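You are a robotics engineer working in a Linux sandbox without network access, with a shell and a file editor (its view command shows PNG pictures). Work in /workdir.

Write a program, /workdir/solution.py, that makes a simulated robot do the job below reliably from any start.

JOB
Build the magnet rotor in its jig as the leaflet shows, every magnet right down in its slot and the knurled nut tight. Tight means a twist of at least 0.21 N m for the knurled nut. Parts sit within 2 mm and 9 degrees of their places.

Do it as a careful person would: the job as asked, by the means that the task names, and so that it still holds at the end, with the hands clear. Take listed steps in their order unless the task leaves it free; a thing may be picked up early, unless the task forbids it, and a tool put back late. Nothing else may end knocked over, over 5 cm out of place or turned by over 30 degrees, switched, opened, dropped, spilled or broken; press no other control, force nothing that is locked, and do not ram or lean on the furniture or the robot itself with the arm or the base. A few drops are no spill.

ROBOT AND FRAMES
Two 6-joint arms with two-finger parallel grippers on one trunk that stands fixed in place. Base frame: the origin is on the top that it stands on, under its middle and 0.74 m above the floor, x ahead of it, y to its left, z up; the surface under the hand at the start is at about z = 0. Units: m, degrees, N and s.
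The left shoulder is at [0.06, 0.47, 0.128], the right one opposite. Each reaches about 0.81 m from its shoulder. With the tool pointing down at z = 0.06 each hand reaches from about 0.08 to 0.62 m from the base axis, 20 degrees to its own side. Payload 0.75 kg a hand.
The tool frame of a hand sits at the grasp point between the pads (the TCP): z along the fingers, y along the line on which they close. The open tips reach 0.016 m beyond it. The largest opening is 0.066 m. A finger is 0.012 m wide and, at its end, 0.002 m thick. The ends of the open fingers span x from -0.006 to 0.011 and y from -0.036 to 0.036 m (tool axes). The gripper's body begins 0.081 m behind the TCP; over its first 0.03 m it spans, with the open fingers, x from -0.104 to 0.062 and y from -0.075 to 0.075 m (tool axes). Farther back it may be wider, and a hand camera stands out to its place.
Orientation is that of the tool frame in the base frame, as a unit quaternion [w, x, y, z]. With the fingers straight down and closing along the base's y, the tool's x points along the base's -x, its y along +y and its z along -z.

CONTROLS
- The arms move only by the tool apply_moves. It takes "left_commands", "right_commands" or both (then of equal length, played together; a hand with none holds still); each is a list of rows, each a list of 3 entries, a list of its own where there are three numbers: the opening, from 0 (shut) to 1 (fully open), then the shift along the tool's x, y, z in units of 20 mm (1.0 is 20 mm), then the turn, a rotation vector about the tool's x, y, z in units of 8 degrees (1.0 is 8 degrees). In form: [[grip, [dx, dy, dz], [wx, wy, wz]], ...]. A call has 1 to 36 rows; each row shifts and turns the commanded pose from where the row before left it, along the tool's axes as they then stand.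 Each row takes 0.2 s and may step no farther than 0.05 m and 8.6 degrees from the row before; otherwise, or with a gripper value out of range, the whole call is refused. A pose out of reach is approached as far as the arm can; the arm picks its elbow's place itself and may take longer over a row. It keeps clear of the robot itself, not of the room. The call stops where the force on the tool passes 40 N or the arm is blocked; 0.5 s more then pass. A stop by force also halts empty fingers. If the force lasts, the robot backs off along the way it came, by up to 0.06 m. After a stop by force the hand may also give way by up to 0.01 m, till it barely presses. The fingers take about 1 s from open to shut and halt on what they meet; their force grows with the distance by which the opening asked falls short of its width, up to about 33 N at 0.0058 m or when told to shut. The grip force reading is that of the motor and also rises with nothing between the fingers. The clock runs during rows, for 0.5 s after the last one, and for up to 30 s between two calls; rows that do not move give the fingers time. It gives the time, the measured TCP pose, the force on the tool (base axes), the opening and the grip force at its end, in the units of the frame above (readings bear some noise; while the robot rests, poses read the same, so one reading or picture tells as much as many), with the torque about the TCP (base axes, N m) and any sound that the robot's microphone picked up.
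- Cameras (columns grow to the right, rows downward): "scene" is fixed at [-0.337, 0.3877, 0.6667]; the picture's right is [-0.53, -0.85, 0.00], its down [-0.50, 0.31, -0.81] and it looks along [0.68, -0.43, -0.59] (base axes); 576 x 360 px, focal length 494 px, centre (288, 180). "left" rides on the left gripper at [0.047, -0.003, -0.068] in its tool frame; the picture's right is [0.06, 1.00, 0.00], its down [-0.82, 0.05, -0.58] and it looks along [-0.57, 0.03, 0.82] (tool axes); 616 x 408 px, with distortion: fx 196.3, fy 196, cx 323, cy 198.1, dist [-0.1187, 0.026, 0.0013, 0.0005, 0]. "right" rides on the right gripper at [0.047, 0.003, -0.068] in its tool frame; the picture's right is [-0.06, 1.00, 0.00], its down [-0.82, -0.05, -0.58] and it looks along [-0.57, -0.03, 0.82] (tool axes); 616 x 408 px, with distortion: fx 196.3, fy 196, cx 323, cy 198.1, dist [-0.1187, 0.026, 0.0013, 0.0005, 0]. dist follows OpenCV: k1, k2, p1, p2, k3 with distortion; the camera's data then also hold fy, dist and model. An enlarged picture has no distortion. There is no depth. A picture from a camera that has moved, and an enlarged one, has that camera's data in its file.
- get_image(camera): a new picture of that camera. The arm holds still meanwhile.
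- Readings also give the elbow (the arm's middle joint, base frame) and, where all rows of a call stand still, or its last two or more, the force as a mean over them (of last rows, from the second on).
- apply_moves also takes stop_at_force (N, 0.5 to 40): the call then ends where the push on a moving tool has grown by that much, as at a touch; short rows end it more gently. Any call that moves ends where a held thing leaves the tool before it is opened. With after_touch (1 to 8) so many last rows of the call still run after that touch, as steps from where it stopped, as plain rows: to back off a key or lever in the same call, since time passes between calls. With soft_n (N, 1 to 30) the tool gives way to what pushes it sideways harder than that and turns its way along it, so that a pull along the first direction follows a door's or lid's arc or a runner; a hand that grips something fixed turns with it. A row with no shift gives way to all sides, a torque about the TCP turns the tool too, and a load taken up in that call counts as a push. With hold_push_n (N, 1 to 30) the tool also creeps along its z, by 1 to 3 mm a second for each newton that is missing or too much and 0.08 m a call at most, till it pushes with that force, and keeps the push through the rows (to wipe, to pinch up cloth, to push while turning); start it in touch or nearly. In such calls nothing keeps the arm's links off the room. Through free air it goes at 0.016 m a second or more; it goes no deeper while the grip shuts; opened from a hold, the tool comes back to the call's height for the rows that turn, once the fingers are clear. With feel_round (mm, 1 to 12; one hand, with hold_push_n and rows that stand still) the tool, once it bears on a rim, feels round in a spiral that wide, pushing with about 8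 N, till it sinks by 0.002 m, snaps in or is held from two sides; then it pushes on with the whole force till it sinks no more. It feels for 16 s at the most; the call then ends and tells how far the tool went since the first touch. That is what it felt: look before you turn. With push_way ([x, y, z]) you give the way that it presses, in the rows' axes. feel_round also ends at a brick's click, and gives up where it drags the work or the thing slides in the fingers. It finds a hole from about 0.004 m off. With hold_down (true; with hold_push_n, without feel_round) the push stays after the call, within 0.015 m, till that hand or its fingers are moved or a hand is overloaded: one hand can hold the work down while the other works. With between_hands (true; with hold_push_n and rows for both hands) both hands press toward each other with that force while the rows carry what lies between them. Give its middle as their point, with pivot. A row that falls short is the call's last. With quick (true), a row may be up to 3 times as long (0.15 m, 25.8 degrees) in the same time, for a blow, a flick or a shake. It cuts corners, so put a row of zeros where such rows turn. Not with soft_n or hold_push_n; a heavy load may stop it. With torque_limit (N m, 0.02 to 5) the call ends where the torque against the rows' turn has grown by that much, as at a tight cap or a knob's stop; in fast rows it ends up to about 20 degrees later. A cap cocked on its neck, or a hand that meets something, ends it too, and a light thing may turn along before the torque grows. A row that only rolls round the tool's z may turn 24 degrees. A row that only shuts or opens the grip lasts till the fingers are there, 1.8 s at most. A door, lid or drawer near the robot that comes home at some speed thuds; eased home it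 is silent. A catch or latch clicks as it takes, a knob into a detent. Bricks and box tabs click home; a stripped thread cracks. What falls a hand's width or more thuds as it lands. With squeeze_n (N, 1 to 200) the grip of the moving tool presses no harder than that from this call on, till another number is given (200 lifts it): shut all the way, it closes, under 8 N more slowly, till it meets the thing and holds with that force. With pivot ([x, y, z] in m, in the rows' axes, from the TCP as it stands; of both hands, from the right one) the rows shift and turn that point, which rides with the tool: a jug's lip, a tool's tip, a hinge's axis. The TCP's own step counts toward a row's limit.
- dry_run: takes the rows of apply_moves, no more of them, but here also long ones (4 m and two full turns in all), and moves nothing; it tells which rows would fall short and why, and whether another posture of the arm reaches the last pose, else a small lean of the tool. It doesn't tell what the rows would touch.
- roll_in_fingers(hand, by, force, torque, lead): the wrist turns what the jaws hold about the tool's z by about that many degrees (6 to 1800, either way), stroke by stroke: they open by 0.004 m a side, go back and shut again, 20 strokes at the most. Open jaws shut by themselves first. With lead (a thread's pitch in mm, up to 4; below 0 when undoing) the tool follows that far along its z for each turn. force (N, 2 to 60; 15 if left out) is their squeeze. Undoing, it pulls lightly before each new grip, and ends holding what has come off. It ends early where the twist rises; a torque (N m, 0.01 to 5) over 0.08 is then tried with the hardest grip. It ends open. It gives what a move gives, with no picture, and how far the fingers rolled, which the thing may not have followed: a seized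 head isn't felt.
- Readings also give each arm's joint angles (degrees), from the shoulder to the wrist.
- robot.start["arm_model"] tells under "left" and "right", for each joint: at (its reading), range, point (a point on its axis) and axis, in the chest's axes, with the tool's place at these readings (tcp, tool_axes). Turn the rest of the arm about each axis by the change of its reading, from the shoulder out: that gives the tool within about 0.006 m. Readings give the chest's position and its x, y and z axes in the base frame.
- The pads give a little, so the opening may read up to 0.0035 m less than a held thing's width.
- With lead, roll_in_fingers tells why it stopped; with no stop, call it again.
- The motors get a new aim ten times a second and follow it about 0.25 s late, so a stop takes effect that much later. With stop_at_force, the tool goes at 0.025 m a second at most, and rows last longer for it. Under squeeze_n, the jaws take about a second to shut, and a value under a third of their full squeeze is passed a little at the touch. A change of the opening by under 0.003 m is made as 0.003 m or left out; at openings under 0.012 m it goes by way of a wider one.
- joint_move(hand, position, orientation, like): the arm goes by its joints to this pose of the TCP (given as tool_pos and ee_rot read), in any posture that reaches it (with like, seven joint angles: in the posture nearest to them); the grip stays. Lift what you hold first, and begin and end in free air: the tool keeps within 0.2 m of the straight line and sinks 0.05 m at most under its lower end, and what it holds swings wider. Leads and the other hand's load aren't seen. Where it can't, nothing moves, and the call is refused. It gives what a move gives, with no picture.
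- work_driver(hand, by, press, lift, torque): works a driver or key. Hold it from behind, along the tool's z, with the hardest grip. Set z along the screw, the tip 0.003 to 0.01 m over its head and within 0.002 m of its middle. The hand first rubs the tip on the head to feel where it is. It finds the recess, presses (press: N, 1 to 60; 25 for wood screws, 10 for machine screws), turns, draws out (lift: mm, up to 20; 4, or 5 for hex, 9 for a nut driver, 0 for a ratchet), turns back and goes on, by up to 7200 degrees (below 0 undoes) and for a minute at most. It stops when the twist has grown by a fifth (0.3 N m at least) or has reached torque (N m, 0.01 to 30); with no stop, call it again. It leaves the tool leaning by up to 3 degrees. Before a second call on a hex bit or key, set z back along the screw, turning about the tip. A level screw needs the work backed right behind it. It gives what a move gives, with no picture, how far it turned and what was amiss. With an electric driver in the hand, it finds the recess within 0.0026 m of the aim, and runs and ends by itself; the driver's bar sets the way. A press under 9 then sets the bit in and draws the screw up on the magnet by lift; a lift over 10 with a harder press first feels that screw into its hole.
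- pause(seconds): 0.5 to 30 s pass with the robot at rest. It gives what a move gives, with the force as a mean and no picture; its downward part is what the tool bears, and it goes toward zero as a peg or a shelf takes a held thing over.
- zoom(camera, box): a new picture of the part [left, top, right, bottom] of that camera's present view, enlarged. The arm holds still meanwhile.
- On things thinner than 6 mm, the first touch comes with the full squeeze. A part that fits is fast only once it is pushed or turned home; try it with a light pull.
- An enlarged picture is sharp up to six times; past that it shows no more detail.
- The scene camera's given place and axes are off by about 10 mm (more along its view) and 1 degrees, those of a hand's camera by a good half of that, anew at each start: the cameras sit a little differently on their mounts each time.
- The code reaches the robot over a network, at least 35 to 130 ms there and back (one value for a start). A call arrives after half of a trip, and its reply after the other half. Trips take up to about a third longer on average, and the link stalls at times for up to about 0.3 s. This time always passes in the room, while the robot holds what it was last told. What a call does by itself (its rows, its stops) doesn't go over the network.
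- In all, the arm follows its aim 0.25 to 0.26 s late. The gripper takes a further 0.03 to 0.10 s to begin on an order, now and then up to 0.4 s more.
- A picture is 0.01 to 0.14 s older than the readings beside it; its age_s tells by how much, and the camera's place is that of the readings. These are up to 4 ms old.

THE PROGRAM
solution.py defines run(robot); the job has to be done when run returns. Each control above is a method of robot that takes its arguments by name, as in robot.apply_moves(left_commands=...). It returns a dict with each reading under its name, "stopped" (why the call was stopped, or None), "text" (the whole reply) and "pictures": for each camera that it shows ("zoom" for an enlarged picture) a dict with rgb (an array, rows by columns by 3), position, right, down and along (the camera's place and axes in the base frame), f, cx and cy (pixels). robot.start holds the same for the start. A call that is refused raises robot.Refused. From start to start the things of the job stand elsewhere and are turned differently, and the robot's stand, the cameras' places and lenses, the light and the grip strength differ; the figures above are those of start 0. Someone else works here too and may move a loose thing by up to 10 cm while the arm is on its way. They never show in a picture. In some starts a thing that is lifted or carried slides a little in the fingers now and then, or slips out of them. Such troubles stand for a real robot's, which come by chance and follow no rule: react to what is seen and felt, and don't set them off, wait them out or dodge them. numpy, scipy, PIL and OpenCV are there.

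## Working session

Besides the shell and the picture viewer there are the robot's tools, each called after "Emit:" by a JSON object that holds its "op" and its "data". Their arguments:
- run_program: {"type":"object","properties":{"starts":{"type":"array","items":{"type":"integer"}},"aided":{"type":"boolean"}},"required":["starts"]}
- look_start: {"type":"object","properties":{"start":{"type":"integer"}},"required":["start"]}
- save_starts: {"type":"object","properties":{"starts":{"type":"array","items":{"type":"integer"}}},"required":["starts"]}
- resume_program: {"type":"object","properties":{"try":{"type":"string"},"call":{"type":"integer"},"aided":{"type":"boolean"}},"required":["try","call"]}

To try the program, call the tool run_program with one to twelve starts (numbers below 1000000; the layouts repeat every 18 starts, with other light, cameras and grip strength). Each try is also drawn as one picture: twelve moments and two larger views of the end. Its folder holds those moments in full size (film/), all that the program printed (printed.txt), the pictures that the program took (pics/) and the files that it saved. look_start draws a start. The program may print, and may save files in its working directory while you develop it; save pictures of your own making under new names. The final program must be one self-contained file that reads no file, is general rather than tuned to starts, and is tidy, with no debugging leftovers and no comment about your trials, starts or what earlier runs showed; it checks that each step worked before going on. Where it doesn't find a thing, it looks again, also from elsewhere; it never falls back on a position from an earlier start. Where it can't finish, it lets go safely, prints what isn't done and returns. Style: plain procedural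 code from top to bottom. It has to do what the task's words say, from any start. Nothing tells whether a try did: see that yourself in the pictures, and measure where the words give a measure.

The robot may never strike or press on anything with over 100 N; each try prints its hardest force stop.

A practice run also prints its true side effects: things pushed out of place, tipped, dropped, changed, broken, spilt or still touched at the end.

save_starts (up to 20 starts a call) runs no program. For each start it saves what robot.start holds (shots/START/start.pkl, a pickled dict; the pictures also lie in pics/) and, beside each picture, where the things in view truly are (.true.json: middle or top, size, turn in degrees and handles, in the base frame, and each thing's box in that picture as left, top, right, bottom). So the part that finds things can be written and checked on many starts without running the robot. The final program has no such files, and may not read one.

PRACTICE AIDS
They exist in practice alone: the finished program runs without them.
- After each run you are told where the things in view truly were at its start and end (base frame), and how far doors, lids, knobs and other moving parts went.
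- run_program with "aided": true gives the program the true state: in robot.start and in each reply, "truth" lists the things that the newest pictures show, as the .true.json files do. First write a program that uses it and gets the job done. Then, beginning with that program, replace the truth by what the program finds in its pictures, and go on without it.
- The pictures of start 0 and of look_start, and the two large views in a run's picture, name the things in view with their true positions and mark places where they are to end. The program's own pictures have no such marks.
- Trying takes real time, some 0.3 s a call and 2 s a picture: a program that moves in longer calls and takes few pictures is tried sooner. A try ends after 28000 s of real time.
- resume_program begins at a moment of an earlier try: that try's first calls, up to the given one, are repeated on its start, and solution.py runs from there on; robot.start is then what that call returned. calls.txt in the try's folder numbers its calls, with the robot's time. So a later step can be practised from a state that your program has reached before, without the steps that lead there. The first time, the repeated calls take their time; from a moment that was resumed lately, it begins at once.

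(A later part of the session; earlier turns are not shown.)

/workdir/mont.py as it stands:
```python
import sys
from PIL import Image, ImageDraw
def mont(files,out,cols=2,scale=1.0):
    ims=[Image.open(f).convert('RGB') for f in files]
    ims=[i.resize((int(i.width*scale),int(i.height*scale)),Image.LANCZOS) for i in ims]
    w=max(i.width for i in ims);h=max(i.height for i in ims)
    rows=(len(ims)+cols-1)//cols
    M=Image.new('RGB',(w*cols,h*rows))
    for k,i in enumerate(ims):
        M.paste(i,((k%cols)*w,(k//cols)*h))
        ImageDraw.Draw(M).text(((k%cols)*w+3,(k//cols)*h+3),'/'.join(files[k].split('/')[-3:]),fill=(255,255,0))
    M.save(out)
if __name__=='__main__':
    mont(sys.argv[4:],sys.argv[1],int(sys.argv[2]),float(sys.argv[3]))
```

View /workdir/m1.png

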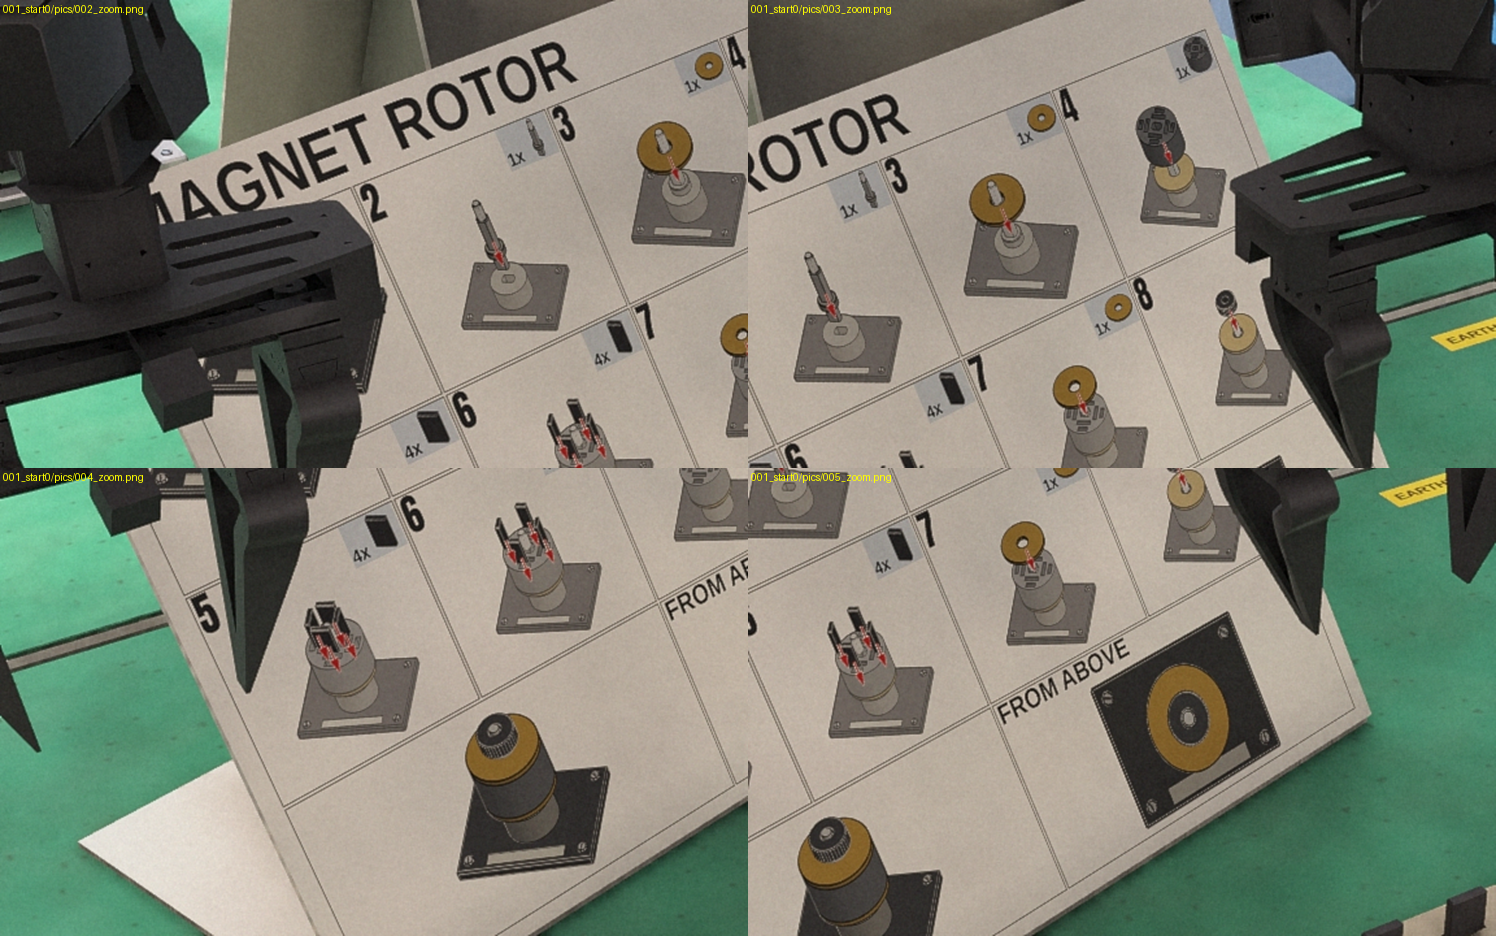

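View /workdir/m2.png

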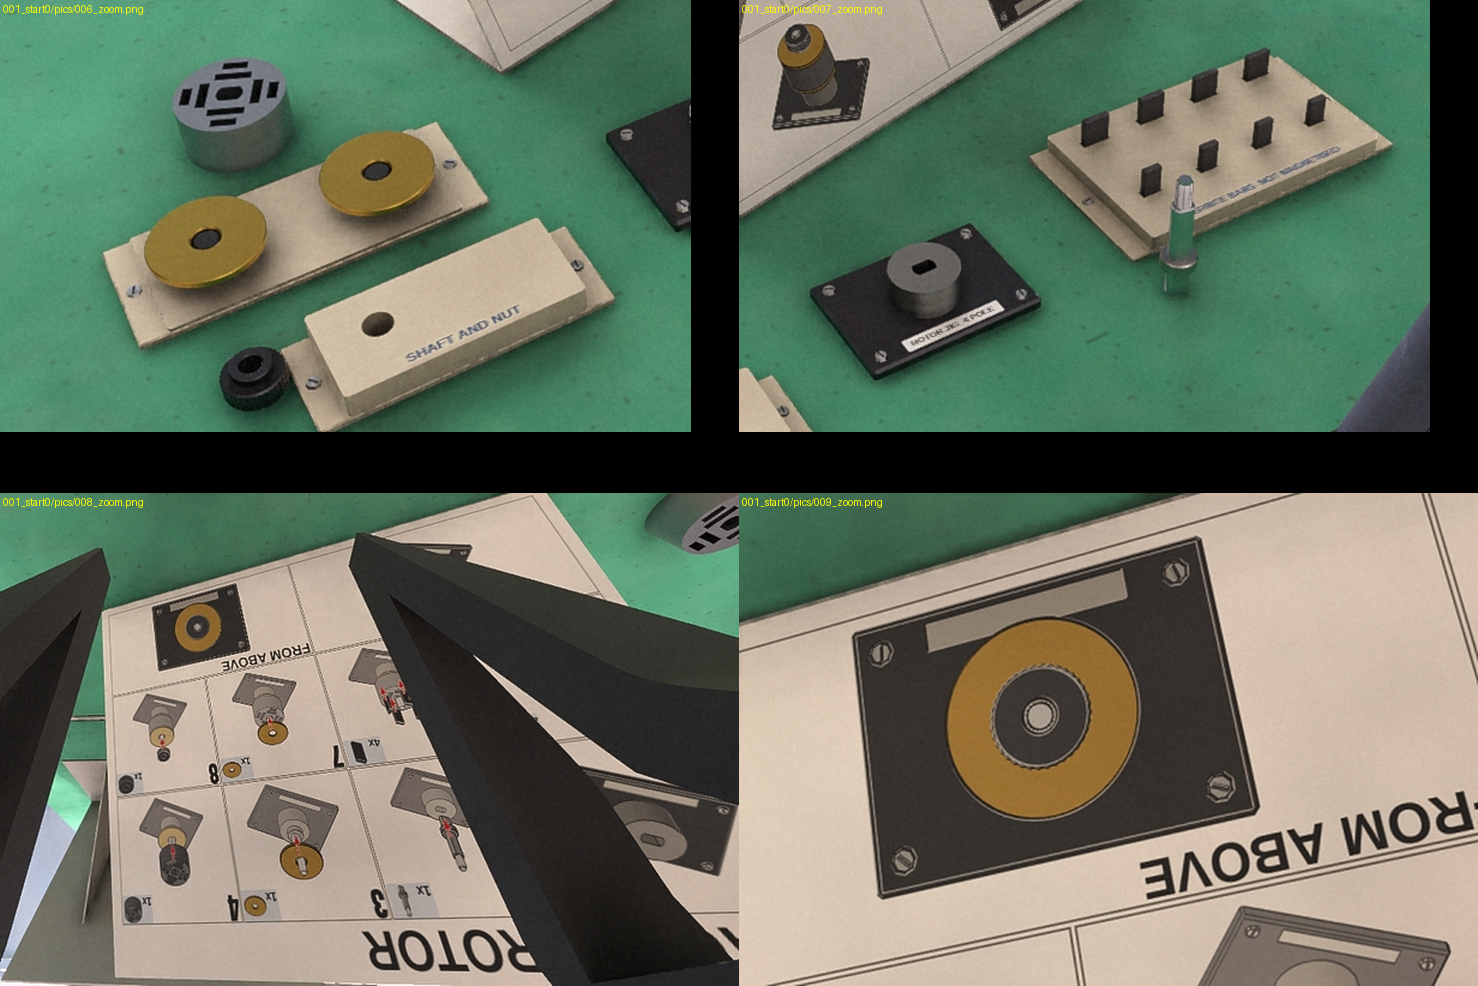

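View /workdir/m3.png

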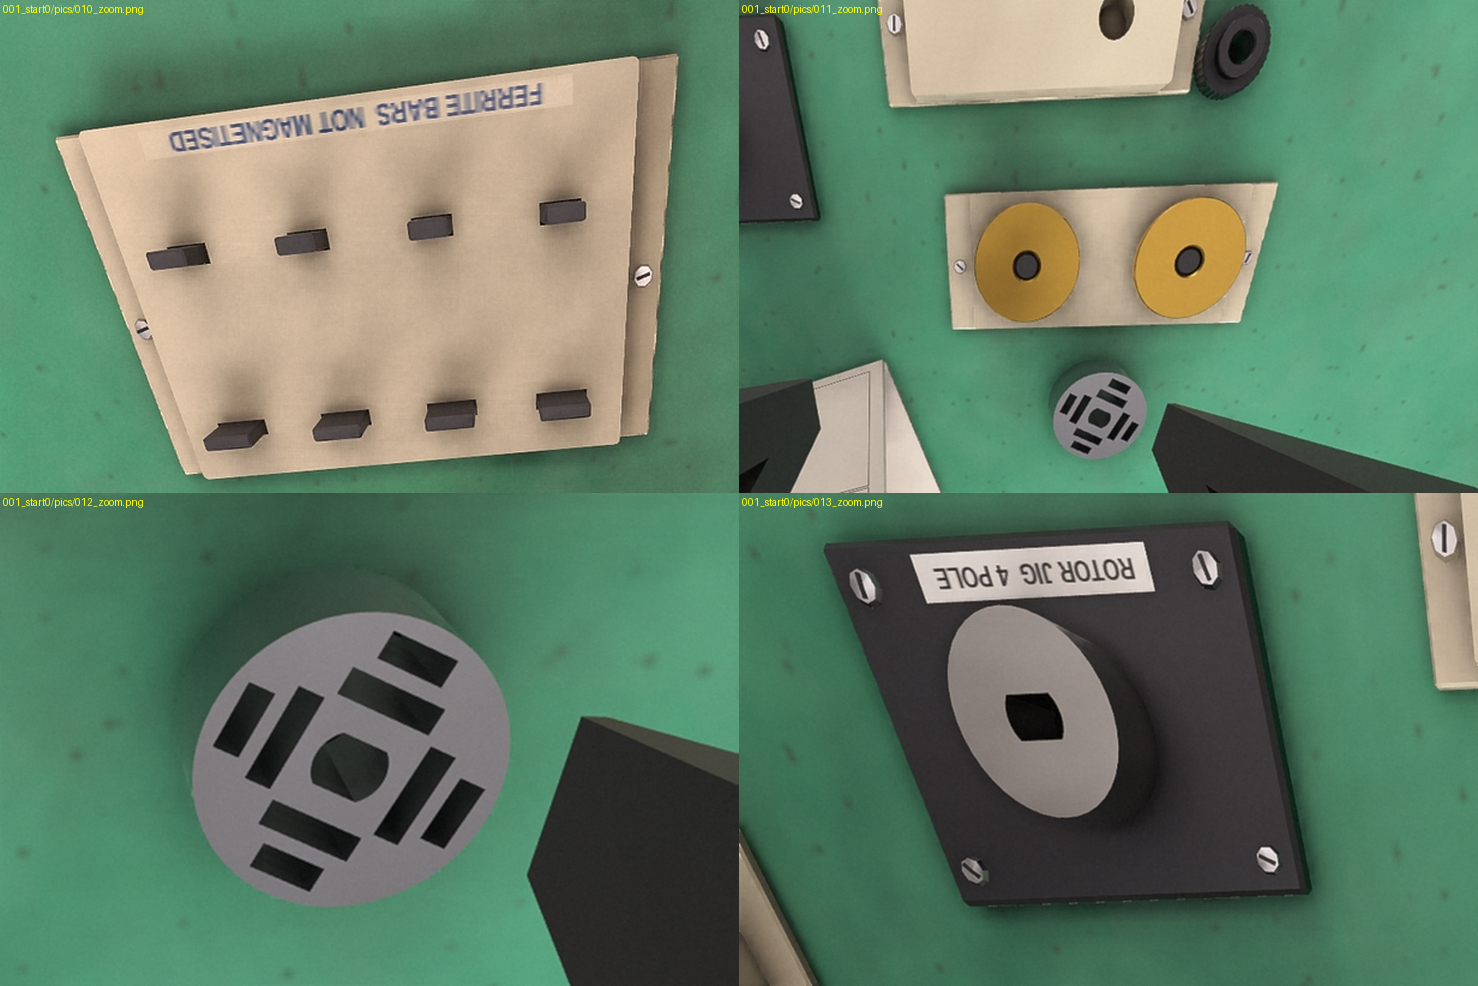

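```bash
cd /workdir; ls shots/1/pics; python3 mont.py m1.png 3 1.0 shots/{0,1,2,3,4,5,6,7,8}/pics/000_scene.png;  python3 mont.py m2.png 3 1.0 shots/{9,10,11,12,13,14,15,16,17}/pics/000_scene.png
python3 - <<'EOF'
import pickle,json,glob
for i in range(18):
    s=pickle.load(open(f'shots/{i}/start.pkl','rb'))
    T={}
    for c in ['scene','left','right']:
        for t in json.load(open(f'shots/{i}/pics/000_{c}.true.json'))['things']:
            T[(t['name'],tuple(t['centre']))]=t
    print('---',i,s['left_tool_pos'],s['right_tool_pos'],s['chest position'],s['pictures']['scene']['position'], s['arm_model']['left']['point'][0])
    mags=[t for t in T.values() if 'magnet' in t['name']]
    for t in T.values():
        if 'magnet' in t['name']: continue
        print('   ',t['name'],t['centre'],t['size'],t['yaw'],t['tilt'])
    print('    mags',[(t['name'][0],t['centre'],t['yaw'],t['tilt']) for t in mags], mags[0]['size'],mags[-1]['size'])
EOF
```

```text
000_left.json
000_left.png
000_left.true.json
000_right.json
000_right.png
000_right.true.json
000_scene.json
000_scene.png
000_scene.true.json
--- 0 [0.3688, 0.1982, 0.2191] [0.3274, -0.1348, 0.219] [-0.0, 0.0, 0.1281] [-0.337   0.3877  0.6667] [0.06, 0.47, -0.048]
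    rotor shaft [0.216, -0.08, 0.042] [0.022, 0.022, 0.084] -101.0 0
    brass end plate [0.35, 0.309, 0.018] [0.058, 0.058, 0.004] -90.0 0
    brass end plate [0.35, 0.221, 0.018] [0.058, 0.058, 0.004] -90.0 0
    slotted rotor core [0.436, 0.269, 0.015] [0.058, 0.058, 0.03] -115.0 0
    knurled nut [0.266, 0.314, 0.008] [0.03, 0.03, 0.016] 48.0 180
    leaflet [0.552, -0.047, 0.133] [0.42, 0.193, 0.265] -74.0 0
    mags [('w', [0.343, -0.109, 0.019], -90.0, 0), ('w', [0.343, -0.153, 0.019], -90.0, 0), ('w', [0.343, -0.197, 0.019], -90.0, 0), ('w', [0.343, -0.241, 0.019], -90.0, 0), ('n', [0.283, -0.109, 0.019], -90.0, 0), ('n', [0.283, -0.153, 0.019], -90.0, 0), ('n', [0.283, -0.197, 0.019], -90.0, 0), ('n', [0.283, -0.241, 0.019], -90.0, 0)] [0.019, 0.005, 0.03] [0.013, 0.005, 0.03]
--- 1 [0.3033, 0.1827, 0.2664] [0.3445, -0.0823, 0.2174] [-0.0, 0.0001, 0.1279] [-0.4276 -0.4243  1.0413] [0.06, 0.47, -0.048]
    rotor shaft [0.304, 0.038, 0.042] [0.022, 0.022, 0.084] -134.0 0
    brass end plate [0.3, 0.309, 0.018] [0.058, 0.058, 0.004] -90.0 0
    brass end plate [0.3, 0.221, 0.018] [0.058, 0.058, 0.004] -90.0 0
    slotted rotor core [0.29, 0.423, 0.015] [0.058, 0.058, 0.03] 171.0 0
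    knurled nut [0.148, 0.067, 0.008] [0.03, 0.03, 0.016] -131.0 0
    leaflet [0.482, 0.055, 0.133] [0.42, 0.193, 0.265] -102.0 0
    mags [('w', [0.293, -0.109, 0.019], -90.0, 0), ('w', [0.293, -0.153, 0.019], -90.0, 0), ('w', [0.293, -0.197, 0.019], -90.0, 0), ('w', [0.293, -0.241, 0.019], -90.0, 0), ('n', [0.233, -0.109, 0.019], -90.0, 0), ('n', [0.233, -0.153, 0.019], -90.0, 0), ('n', [0.233, -0.197, 0.019], -90.0, 0), ('n', [0.233, -0.241, 0.019], -90.0, 0)] [0.019, 0.005, 0.03] [0.013, 0.005, 0.03]
--- 2 [0.3332, 0.3637, 0.301] [0.2898, -0.0038, 0.2171] [-0.0, 0.0001, 0.1278] [-0.1829  0.2191  1.2784] [0.06, 0.47, -0.048]
    rotor shaft [0.226, 0.438, 0.042] [0.022, 0.022, 0.084] -162.0 0
    brass end plate [0.3, 0.359, 0.018] [0.058, 0.058, 0.004] -90.0 0
    brass end plate [0.3, 0.271, 0.018] [0.058, 0.058, 0.004] -90.0 0
    slotted rotor core [0.406, 0.368, 0.015] [0.058, 0.058, 0.03] 47.0 0
    knurled nut [0.244, 0.183, 0.008] [0.03, 0.03, 0.016] -175.0 0
    leaflet [0.526, 0.037, 0.133] [0.42, 0.193, 0.265] -84.0 0
    mags [('w', [0.293, -0.059, 0.019], -90.0, 0), ('w', [0.293, -0.103, 0.019], -90.0, 0), ('w', [0.293, -0.147, 0.019], -90.0, 0), ('w', [0.293, -0.191, 0.019], -90.0, 0), ('n', [0.233, -0.059, 0.019], -90.0, 0), ('n', [0.233, -0.103, 0.019], -90.0, 0), ('n', [0.233, -0.147, 0.019], -90.0, 0), ('n', [0.233, -0.191, 0.019], -90.0, 0)] [0.019, 0.005, 0.03] [0.013, 0.005, 0.03]
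--- 3 [0.2821, 0.2143, 0.3051] [0.3528, -0.0319, 0.217] [0.0001, 0.0001, 0.1281] [-0.155   0.1673  0.9702] [0.06, 0.47, -0.048]
    rotor shaft [0.422, 0.081, 0.042] [0.022, 0.022, 0.084] 126.0 0
    brass end plate [0.35, 0.359, 0.018] [0.058, 0.058, 0.004] -90.0 0
    brass end plate [0.35, 0.271, 0.018] [0.058, 0.058, 0.004] -90.0 0
    slotted rotor core [0.069, 0.273, 0.015] [0.058, 0.058, 0.03] 5.0 0
    knurled nut [0.228, 0.188, 0.008] [0.03, 0.03, 0.016] -144.0 0
    leaflet [0.607, 0.118, 0.133] [0.42, 0.193, 0.265] -92.0 0
    mags [('w', [0.343, -0.059, 0.019], -90.0, 0), ('w', [0.343, -0.103, 0.019], -90.0, 0), ('w', [0.343, -0.147, 0.019], -90.0, 0), ('w', [0.343, -0.191, 0.019], -90.0, 0), ('n', [0.283, -0.059, 0.019], -90.0, 0), ('n', [0.283, -0.103, 0.019], -90.0, 0), ('n', [0.283, -0.147, 0.019], -90.0, 0), ('n', [0.283, -0.191, 0.019], -90.0, 0)] [0.019, 0.005, 0.03] [0.013, 0.005, 0.03]
--- 4 [0.2845, 0.2115, 0.3201] [0.3474, -0.0671, 0.2178] [0.0001, -0.0002, 0.128] [-0.3675 -0.3605  0.7604] [0.06, 0.47, -0.048]
    rotor shaft [0.331, 0.246, 0.042] [0.022, 0.022, 0.084] 83.0 0
    brass end plate [0.25, 0.309, 0.018] [0.058, 0.058, 0.004] -90.0 0
    brass end plate [0.25, 0.221, 0.018] [0.058, 0.058, 0.004] -90.0 0
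    slotted rotor core [0.042, 0.286, 0.015] [0.058, 0.058, 0.03] 149.0 0
    knurled nut [0.137, 0.079, 0.012] [0.03, 0.03, 0.016] -42.0 35
    leaflet [0.515, 0.069, 0.133] [0.42, 0.193, 0.265] -93.0 0
    mags [('w', [0.243, -0.109, 0.019], -90.0, 0), ('w', [0.243, -0.153, 0.019], -90.0, 0), ('w', [0.243, -0.197, 0.019], -90.0, 0), ('w', [0.243, -0.241, 0.019], -90.0, 0), ('n', [0.183, -0.109, 0.019], -90.0, 0), ('n', [0.183, -0.153, 0.019], -90.0, 0), ('n', [0.183, -0.197, 0.019], -90.0, 0), ('n', [0.183, -0.241, 0.019], -90.0, 0)] [0.019, 0.005, 0.03] [0.013, 0.005, 0.03]
--- 5 [0.3181, 0.2725, 0.3061] [0.29, 0.0017, 0.217] [0.0, 0.0001, 0.1282] [-0.3747 -1.0248  1.243 ] [0.06, 0.47, -0.048]
    rotor shaft [0.321, 0.47, 0.042] [0.022, 0.022, 0.084] 71.0 0
    brass end plate [0.35, 0.309, 0.018] [0.058, 0.058, 0.004] -90.0 0
    brass end plate [0.35, 0.221, 0.018] [0.058, 0.058, 0.004] -90.0 0
    slotted rotor core [0.058, 0.252, 0.015] [0.058, 0.058, 0.03] 37.0 0
    knurled nut [0.17, 0.118, 0.008] [0.03, 0.03, 0.016] -36.0 0
    leaflet [0.555, 0.022, 0.133] [0.42, 0.193, 0.265] -91.0 0
    mags [('w', [0.343, -0.109, 0.019], -90.0, 0), ('w', [0.343, -0.153, 0.019], -90.0, 0), ('w', [0.343, -0.197, 0.019], -90.0, 0), ('w', [0.343, -0.241, 0.019], -90.0, 0), ('n', [0.283, -0.109, 0.019], -90.0, 0), ('n', [0.283, -0.153, 0.019], -90.0, 0), ('n', [0.283, -0.197, 0.019], -90.0, 0), ('n', [0.283, -0.241, 0.019], -90.0, 0)] [0.019, 0.005, 0.03] [0.013, 0.005, 0.03]
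--- 6 [0.3118, 0.1683, 0.2429] [0.3445, -0.0828, 0.2177] [-0.0001, -0.0, 0.1282] [0.0846 0.0901 1.0468] [0.06, 0.47, -0.048]
    rotor shaft [0.358, 0.019, 0.042] [0.022, 0.022, 0.084] -21.0 0
    brass end plate [0.35, 0.309, 0.018] [0.058, 0.058, 0.004] -90.0 0
    brass end plate [0.35, 0.221, 0.018] [0.058, 0.058, 0.004] -90.0 0
    slotted rotor core [0.242, 0.447, 0.015] [0.058, 0.058, 0.03] -65.0 0
    knurled nut [0.211, 0.156, 0.015] [0.03, 0.03, 0.016] 130.0 90
    leaflet [0.607, -0.035, 0.133] [0.42, 0.193, 0.265] -94.0 0
    mags [('w', [0.343, -0.109, 0.019], -90.0, 0), ('w', [0.343, -0.153, 0.019], -90.0, 0), ('w', [0.343, -0.197, 0.019], -90.0, 0), ('w', [0.343, -0.241, 0.019], -90.0, 0), ('n', [0.283, -0.109, 0.019], -90.0, 0), ('n', [0.283, -0.153, 0.019], -90.0, 0), ('n', [0.283, -0.197, 0.019], -90.0, 0), ('n', [0.283, -0.241, 0.019], -90.0, 0)] [0.019, 0.005, 0.03] [0.013, 0.005, 0.03]
--- 7 [0.3403, 0.2441, 0.2198] [0.2878, -0.0355, 0.246] [0.0001, -0.0, 0.128] [-0.1846 -0.4354  0.7148] [0.06, 0.47, -0.048]
    rotor shaft [0.33, 0.121, 0.042] [0.022, 0.022, 0.084] 23.0 0
    brass end plate [0.3, 0.309, 0.018] [0.058, 0.058, 0.004] -90.0 0
    brass end plate [0.3, 0.221, 0.018] [0.058, 0.058, 0.004] -90.0 0
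    slotted rotor core [0.356, 0.425, 0.015] [0.058, 0.058, 0.03] 98.0 0
    knurled nut [0.257, 0.206, 0.011] [0.03, 0.03, 0.016] 89.0 23
    leaflet [0.497, 0.045, 0.133] [0.42, 0.193, 0.265] -87.0 0
    mags [('w', [0.293, -0.109, 0.019], -90.0, 0), ('w', [0.293, -0.153, 0.019], -90.0, 0), ('w', [0.293, -0.197, 0.019], -90.0, 0), ('w', [0.293, -0.241, 0.019], -90.0, 0), ('n', [0.233, -0.109, 0.019], -90.0, 0), ('n', [0.233, -0.153, 0.019], -90.0, 0), ('n', [0.233, -0.197, 0.019], -90.0, 0), ('n', [0.233, -0.241, 0.019], -90.0, 0)] [0.019, 0.005, 0.03] [0.013, 0.005, 0.03]
--- 8 [0.3252, 0.1401, 0.2197] [0.3226, -0.1468, 0.2192] [-0.0001, -0.0001, 0.1281] [-0.2027  0.7581  1.0616] [0.06, 0.47, -0.048]
    rotor shaft [0.365, -0.015, 0.042] [0.022, 0.022, 0.084] -88.0 0
    brass end plate [0.35, 0.309, 0.018] [0.058, 0.058, 0.004] -90.0 0
    brass end plate [0.35, 0.221, 0.018] [0.058, 0.058, 0.004] -90.0 0
    slotted rotor core [0.168, 0.063, 0.015] [0.058, 0.058, 0.03] 110.0 0
    knurled nut [0.267, 0.338, 0.008] [0.03, 0.03, 0.016] 112.0 180
    leaflet [0.606, -0.039, 0.133] [0.42, 0.193, 0.265] -85.0 0
    mags [('w', [0.343, -0.109, 0.019], -90.0, 0), ('w', [0.343, -0.153, 0.019], -90.0, 0), ('w', [0.343, -0.197, 0.019], -90.0, 0), ('w', [0.343, -0.241, 0.019], -90.0, 0), ('n', [0.283, -0.109, 0.019], -90.0, 0), ('n', [0.283, -0.153, 0.019], -90.0, 0), ('n', [0.283, -0.197, 0.019], -90.0, 0), ('n', [0.283, -0.241, 0.019], -90.0, 0)] [0.019, 0.005, 0.03] [0.013, 0.005, 0.03]
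--- 9 [0.308, 0.1748, 0.2659] [0.3444, -0.082, 0.2183] [0.0, 0.0001, 0.1279] [-0.2455 -0.5331  0.6366] [0.06, 0.47, -0.048]
    rotor shaft [0.126, -0.036, 0.042] [0.022, 0.022, 0.084] 27.0 0
    brass end plate [0.35, 0.309, 0.018] [0.058, 0.058, 0.004] -90.0 0
    brass end plate [0.35, 0.221, 0.018] [0.058, 0.058, 0.004] -90.0 0
    slotted rotor core [0.266, 0.421, 0.015] [0.058, 0.058, 0.03] 22.0 0
    knurled nut [0.213, 0.133, 0.008] [0.03, 0.03, 0.016] -127.0 0
    leaflet [0.507, 0.138, 0.133] [0.42, 0.193, 0.265] -89.0 0
    mags [('w', [0.343, -0.109, 0.019], -90.0, 0), ('w', [0.343, -0.153, 0.019], -90.0, 0), ('w', [0.343, -0.197, 0.019], -90.0, 0), ('w', [0.343, -0.241, 0.019], -90.0, 0), ('n', [0.283, -0.109, 0.019], -90.0, 0), ('n', [0.283, -0.153, 0.019], -90.0, 0), ('n', [0.283, -0.197, 0.019], -90.0, 0), ('n', [0.283, -0.241, 0.019], -90.0, 0)] [0.019, 0.005, 0.03] [0.013, 0.005, 0.03]
--- 10 [0.3241, 0.1439, 0.2198] [0.3311, -0.1262, 0.2182] [-0.0, 0.0001, 0.1281] [-0.1663  0.5374  0.7365] [0.06, 0.47, -0.048]
    rotor shaft [0.375, 0.001, 0.042] [0.022, 0.022, 0.084] 45.0 0
    brass end plate [0.35, 0.309, 0.018] [0.058, 0.058, 0.004] -90.0 0
    brass end plate [0.35, 0.221, 0.018] [0.058, 0.058, 0.004] -90.0 0
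    slotted rotor core [0.117, 0.088, 0.015] [0.058, 0.058, 0.03] 94.0 0
    knurled nut [0.261, 0.124, 0.008] [0.03, 0.03, 0.016] -69.0 180
    leaflet [0.561, 0.049, 0.133] [0.42, 0.193, 0.265] -87.0 0
    mags [('w', [0.343, -0.109, 0.019], -90.0, 0), ('w', [0.343, -0.153, 0.019], -90.0, 0), ('w', [0.343, -0.197, 0.019], -90.0, 0), ('w', [0.343, -0.241, 0.019], -90.0, 0), ('n', [0.283, -0.109, 0.019], -90.0, 0), ('n', [0.283, -0.153, 0.019], -90.0, 0), ('n', [0.283, -0.197, 0.019], -90.0, 0), ('n', [0.283, -0.241, 0.019], -90.0, 0)] [0.019, 0.005, 0.03] [0.013, 0.005, 0.03]
--- 11 [0.3555, 0.2861, 0.2636] [0.29, -0.003, 0.2171] [-0.0001, 0.0001, 0.1279] [-0.1919  0.3871  0.9072] [0.06, 0.47, -0.048]
    rotor shaft [0.255, 0.348, 0.042] [0.022, 0.022, 0.084] -105.0 0
    brass end plate [0.35, 0.309, 0.018] [0.058, 0.058, 0.004] -90.0 0
    brass end plate [0.35, 0.221, 0.018] [0.058, 0.058, 0.004] -90.0 0
    slotted rotor core [0.15, 0.34, 0.015] [0.058, 0.058, 0.03] 79.0 0
    knurled nut [0.176, 0.106, 0.008] [0.03, 0.03, 0.016] 111.0 0
    leaflet [0.599, -0.077, 0.133] [0.42, 0.193, 0.265] -83.0 0
    mags [('w', [0.343, -0.109, 0.019], -90.0, 0), ('w', [0.343, -0.153, 0.019], -90.0, 0), ('w', [0.343, -0.197, 0.019], -90.0, 0), ('w', [0.343, -0.241, 0.019], -90.0, 0), ('n', [0.283, -0.109, 0.019], -90.0, 0), ('n', [0.283, -0.153, 0.019], -90.0, 0), ('n', [0.283, -0.197, 0.019], -90.0, 0), ('n', [0.283, -0.241, 0.019], -90.0, 0)] [0.019, 0.005, 0.03] [0.013, 0.005, 0.03]
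--- 12 [0.3092, 0.1731, 0.2814] [0.3367, -0.1091, 0.2185] [-0.0001, 0.0002, 0.128] [-0.4098  0.7592  0.961 ] [0.06, 0.47, -0.048]
    rotor shaft [0.143, 0.366, 0.042] [0.022, 0.022, 0.084] 66.0 0
    brass end plate [0.3, 0.309, 0.018] [0.058, 0.058, 0.004] -90.0 0
    brass end plate [0.3, 0.221, 0.018] [0.058, 0.058, 0.004] -90.0 0
    slotted rotor core [0.36, 0.009, 0.015] [0.058, 0.058, 0.03] 51.0 0
    knurled nut [0.174, 0.109, 0.008] [0.03, 0.03, 0.016] 18.0 180
    leaflet [0.541, 0.079, 0.133] [0.42, 0.193, 0.265] -86.0 0
    mags [('w', [0.293, -0.109, 0.019], -90.0, 0), ('w', [0.293, -0.153, 0.019], -90.0, 0), ('w', [0.293, -0.197, 0.019], -90.0, 0), ('w', [0.293, -0.241, 0.019], -90.0, 0), ('n', [0.233, -0.109, 0.019], -90.0, 0), ('n', [0.233, -0.153, 0.019], -90.0, 0), ('n', [0.233, -0.197, 0.019], -90.0, 0), ('n', [0.233, -0.241, 0.019], -90.0, 0)] [0.019, 0.005, 0.03] [0.013, 0.005, 0.03]
--- 13 [0.3056, 0.1795, 0.2834] [0.2772, -0.0858, 0.2669] [-0.0, -0.0, 0.1279] [-0.3094  0.4755  0.711 ] [0.06, 0.47, -0.048]
    rotor shaft [0.364, 0.124, 0.042] [0.022, 0.022, 0.084] 0.0 0
    brass end plate [0.35, 0.309, 0.018] [0.058, 0.058, 0.004] -90.0 0
    brass end plate [0.35, 0.221, 0.018] [0.058, 0.058, 0.004] -90.0 0
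    slotted rotor core [0.142, 0.34, 0.015] [0.058, 0.058, 0.03] -144.0 0
    knurled nut [0.203, 0.115, 0.008] [0.03, 0.03, 0.016] -24.0 0
    leaflet [0.547, 0.04, 0.133] [0.42, 0.193, 0.265] -85.0 0
    mags [('w', [0.343, -0.109, 0.019], -90.0, 0), ('w', [0.343, -0.153, 0.019], -90.0, 0), ('w', [0.343, -0.197, 0.019], -90.0, 0), ('w', [0.343, -0.241, 0.019], -90.0, 0), ('n', [0.283, -0.109, 0.019], -90.0, 0), ('n', [0.283, -0.153, 0.019], -90.0, 0), ('n', [0.283, -0.197, 0.019], -90.0, 0), ('n', [0.283, -0.241, 0.019], -90.0, 0)] [0.019, 0.005, 0.03] [0.013, 0.005, 0.03]
--- 14 [0.3561, 0.2197, 0.2199] [0.3957, -0.4696, 0.2149] [-0.0001, -0.0, 0.128] [-0.3668 -0.5538  1.2359] [0.06, 0.47, -0.048]
    rotor shaft [0.368, 0.128, 0.042] [0.022, 0.022, 0.084] 144.0 0
    brass end plate [0.35, 0.309, 0.018] [0.058, 0.058, 0.004] -90.0 0
    brass end plate [0.35, 0.221, 0.018] [0.058, 0.058, 0.004] -90.0 0
    slotted rotor core [0.195, 0.466, 0.015] [0.058, 0.058, 0.03] 56.0 0
    knurled nut [0.161, 0.114, 0.008] [0.03, 0.03, 0.016] 109.0 0
    leaflet [0.582, 0.075, 0.133] [0.42, 0.193, 0.265] -95.0 0
    mags [('w', [0.343, -0.109, 0.019], -90.0, 0), ('w', [0.343, -0.153, 0.019], -90.0, 0), ('w', [0.343, -0.197, 0.019], -90.0, 0), ('w', [0.343, -0.241, 0.019], -90.0, 0), ('n', [0.283, -0.109, 0.019], -90.0, 0), ('n', [0.283, -0.153, 0.019], -90.0, 0), ('n', [0.283, -0.197, 0.019], -90.0, 0), ('n', [0.283, -0.241, 0.019], -90.0, 0)] [0.019, 0.005, 0.03] [0.013, 0.005, 0.03]
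--- 15 [0.3112, 0.4442, 0.2902] [0.3962, -0.4699, 0.2045] [0.0003, -0.0, 0.1279] [-0.3631 -0.8842  1.0869] [0.06, 0.47, -0.048]
    rotor shaft [0.053, 0.072, 0.042] [0.022, 0.022, 0.084] -52.0 0
    brass end plate [0.25, 0.359, 0.018] [0.058, 0.058, 0.004] -90.0 0
    brass end plate [0.25, 0.271, 0.018] [0.058, 0.058, 0.004] -90.0 0
    slotted rotor core [0.205, 0.483, 0.015] [0.058, 0.058, 0.03] 97.0 0
    knurled nut [0.063, 0.151, 0.008] [0.03, 0.03, 0.016] 106.0 0
    leaflet [0.472, 0.18, 0.133] [0.42, 0.193, 0.265] -94.0 0
    mags [('w', [0.243, -0.059, 0.019], -90.0, 0), ('w', [0.243, -0.103, 0.019], -90.0, 0), ('w', [0.243, -0.147, 0.019], -90.0, 0), ('w', [0.243, -0.191, 0.019], -90.0, 0)] [0.019, 0.005, 0.03] [0.019, 0.005, 0.03]
--- 16 [0.2951, 0.1971, 0.3059] [0.3448, -0.0808, 0.2172] [0.0, 0.0001, 0.1279] [-0.2162 -0.3693  0.7035] [0.06, 0.47, -0.048]
    rotor shaft [0.382, 0.041, 0.042] [0.022, 0.022, 0.084] 90.0 0
    brass end plate [0.35, 0.309, 0.018] [0.058, 0.058, 0.004] -90.0 0
    brass end plate [0.35, 0.221, 0.018] [0.058, 0.058, 0.004] -90.0 0
    slotted rotor core [0.305, 0.475, 0.015] [0.058, 0.058, 0.03] 176.0 0
    knurled nut [0.18, 0.261, 0.008] [0.03, 0.03, 0.016] -170.0 0
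    leaflet [0.556, 0.12, 0.133] [0.42, 0.193, 0.265] -93.0 0
    mags [('w', [0.343, -0.109, 0.019], -90.0, 0), ('w', [0.343, -0.153, 0.019], -90.0, 0), ('w', [0.343, -0.197, 0.019], -90.0, 0), ('w', [0.343, -0.241, 0.019], -90.0, 0), ('n', [0.283, -0.109, 0.019], -90.0, 0), ('n', [0.283, -0.153, 0.019], -90.0, 0), ('n', [0.283, -0.197, 0.019], -90.0, 0), ('n', [0.283, -0.241, 0.019], -90.0, 0)] [0.019, 0.005, 0.03] [0.013, 0.005, 0.03]
--- 17 [0.3429, 0.3987, 0.2862] [0.3959, -0.4697, 0.2048] [0.0001, -0.0001, 0.1282] [-0.153  -0.547   0.8643] [0.06, 0.47, -0.048]
    rotor shaft [0.184, 0.376, 0.042] [0.022, 0.022, 0.084] -107.0 0
    brass end plate [0.35, 0.309, 0.018] [0.058, 0.058, 0.004] -90.0 0
    brass end plate [0.35, 0.221, 0.018] [0.058, 0.058, 0.004] -90.0 0
    slotted rotor core [0.353, 0.47, 0.015] [0.058, 0.058, 0.03] -151.0 0
    knurled nut [0.177, 0.286, 0.008] [0.03, 0.03, 0.016] 159.0 0
    mags [('w', [0.343, -0.109, 0.019], -90.0, 0), ('w', [0.343, -0.153, 0.019], -90.0, 0), ('w', [0.343, -0.197, 0.019], -90.0, 0), ('w', [0.343, -0.241, 0.019], -90.0, 0), ('n', [0.283, -0.109, 0.019], -90.0, 0), ('n', [0.283, -0.153, 0.019], -90.0, 0), ('n', [0.283, -0.197, 0.019], -90.0, 0), ('n', [0.283, -0.241, 0.019], -90.0, 0)] [0.019, 0.005, 0.03] [0.013, 0.005, 0.03]
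```

View /workdir/m1.png

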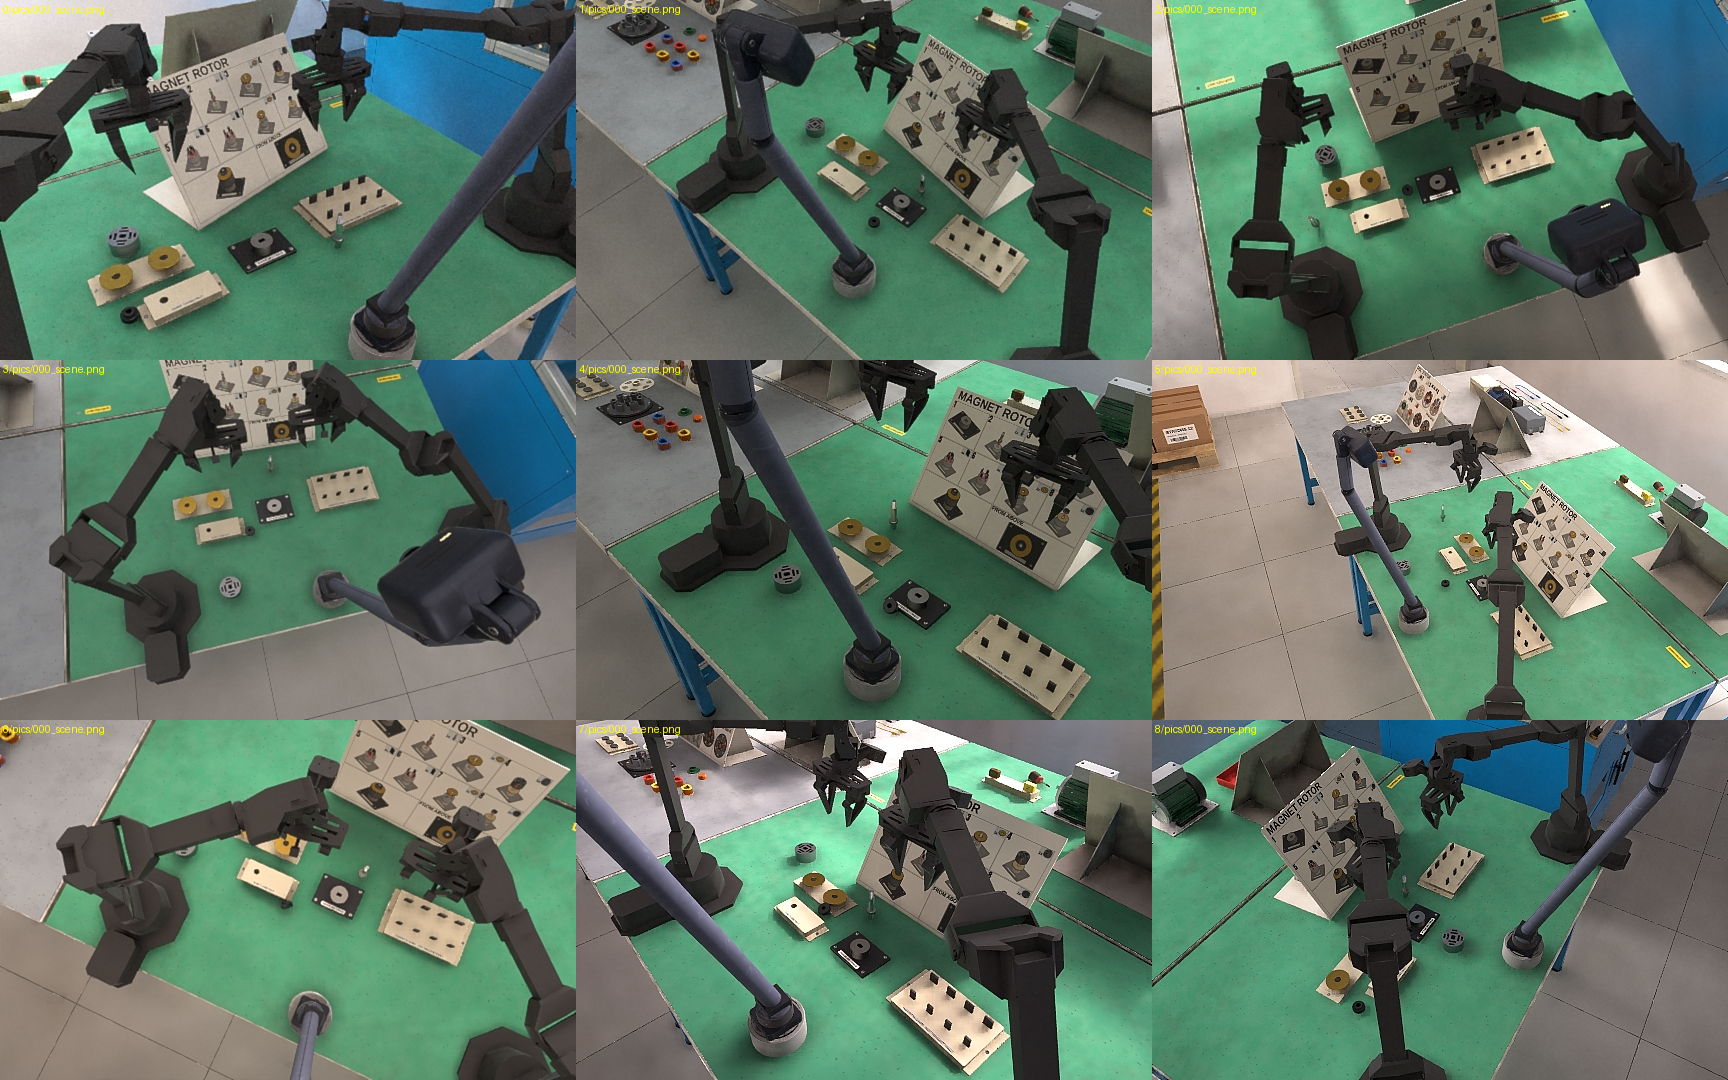

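View /workdir/m2.png

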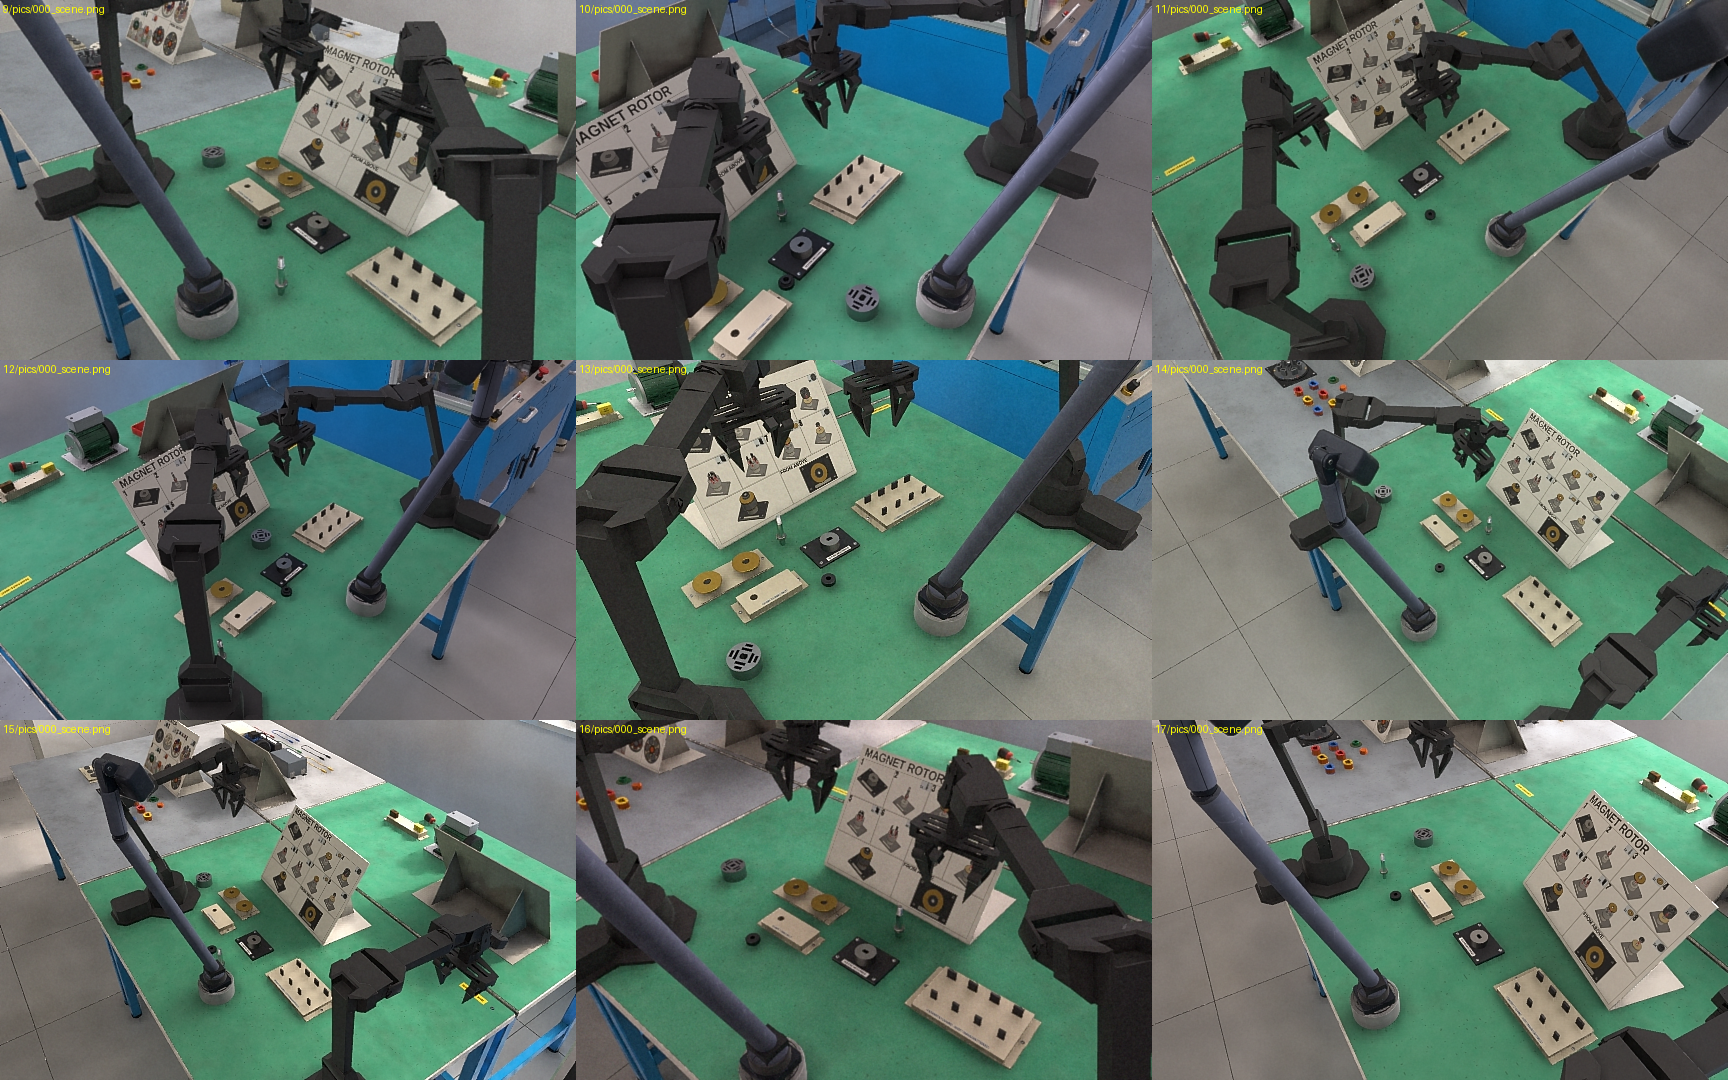

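```bash
cd /workdir; cat > solution.py <<'EOF'
import numpy as np, os, time
from scipy.spatial.transform import Rotation as Ro
def run(robot):
    print(os.getcwd(), os.listdir('.'))
    def show(tag,r,h='left'):
        print(tag, r['time'], r[h+'_tool_pos'], r[h+'_ee_rot'], r[h+'_ft_force'], r[h+'_gripper_width'], r[h+'_joint angles'], r['stopped'], list(r.get('pictures',{}).keys()))
    show('start',robot.start)
    t=time.time()
    r=robot.apply_moves(left_commands=[[1,[0,0,0],[0,0,0]]]); show('zero',r); print(time.time()-t); print(r['text'])
    for i in range(2):
        t=time.time()
        r=robot.apply_moves(left_commands=[[1,[0,0,0],[0,0,0]]]); show('zero',r); print(time.time()-t)
    r=robot.apply_moves(left_commands=[[1,[0.8,-1,1],[0,0,0]]]*5); show('big',r)
    r=robot.apply_moves(left_commands=[[1,[0,0,0],[0,0,0]]]); show('zero',r)
    t=time.time()
    r=robot.pause(seconds=1); show('pause',r); print(time.time()-t); print(r['text'])
    for ax in range(3):
        for sg in [1]*6+[-1]*10:
            d=[0,0,0]; d[ax]=0.05*sg
            r=robot.apply_moves(left_commands=[[1,d,[0,0,0]]]); show('step%d %+d'%(ax,sg),r)
    t=time.time()
    print(robot.dry_run(left_commands=[[1,[0,0,2],[0,0,0]]])); print(time.time()-t)
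    t=time.time()
    r=robot.zoom(camera='left',box=[270,160,373,228]); print(time.time()-t)
    t=time.time()
    r=robot.get_image(camera='left'); print(time.time()-t, r['text'])
EOF
```

```text
(no output)
```

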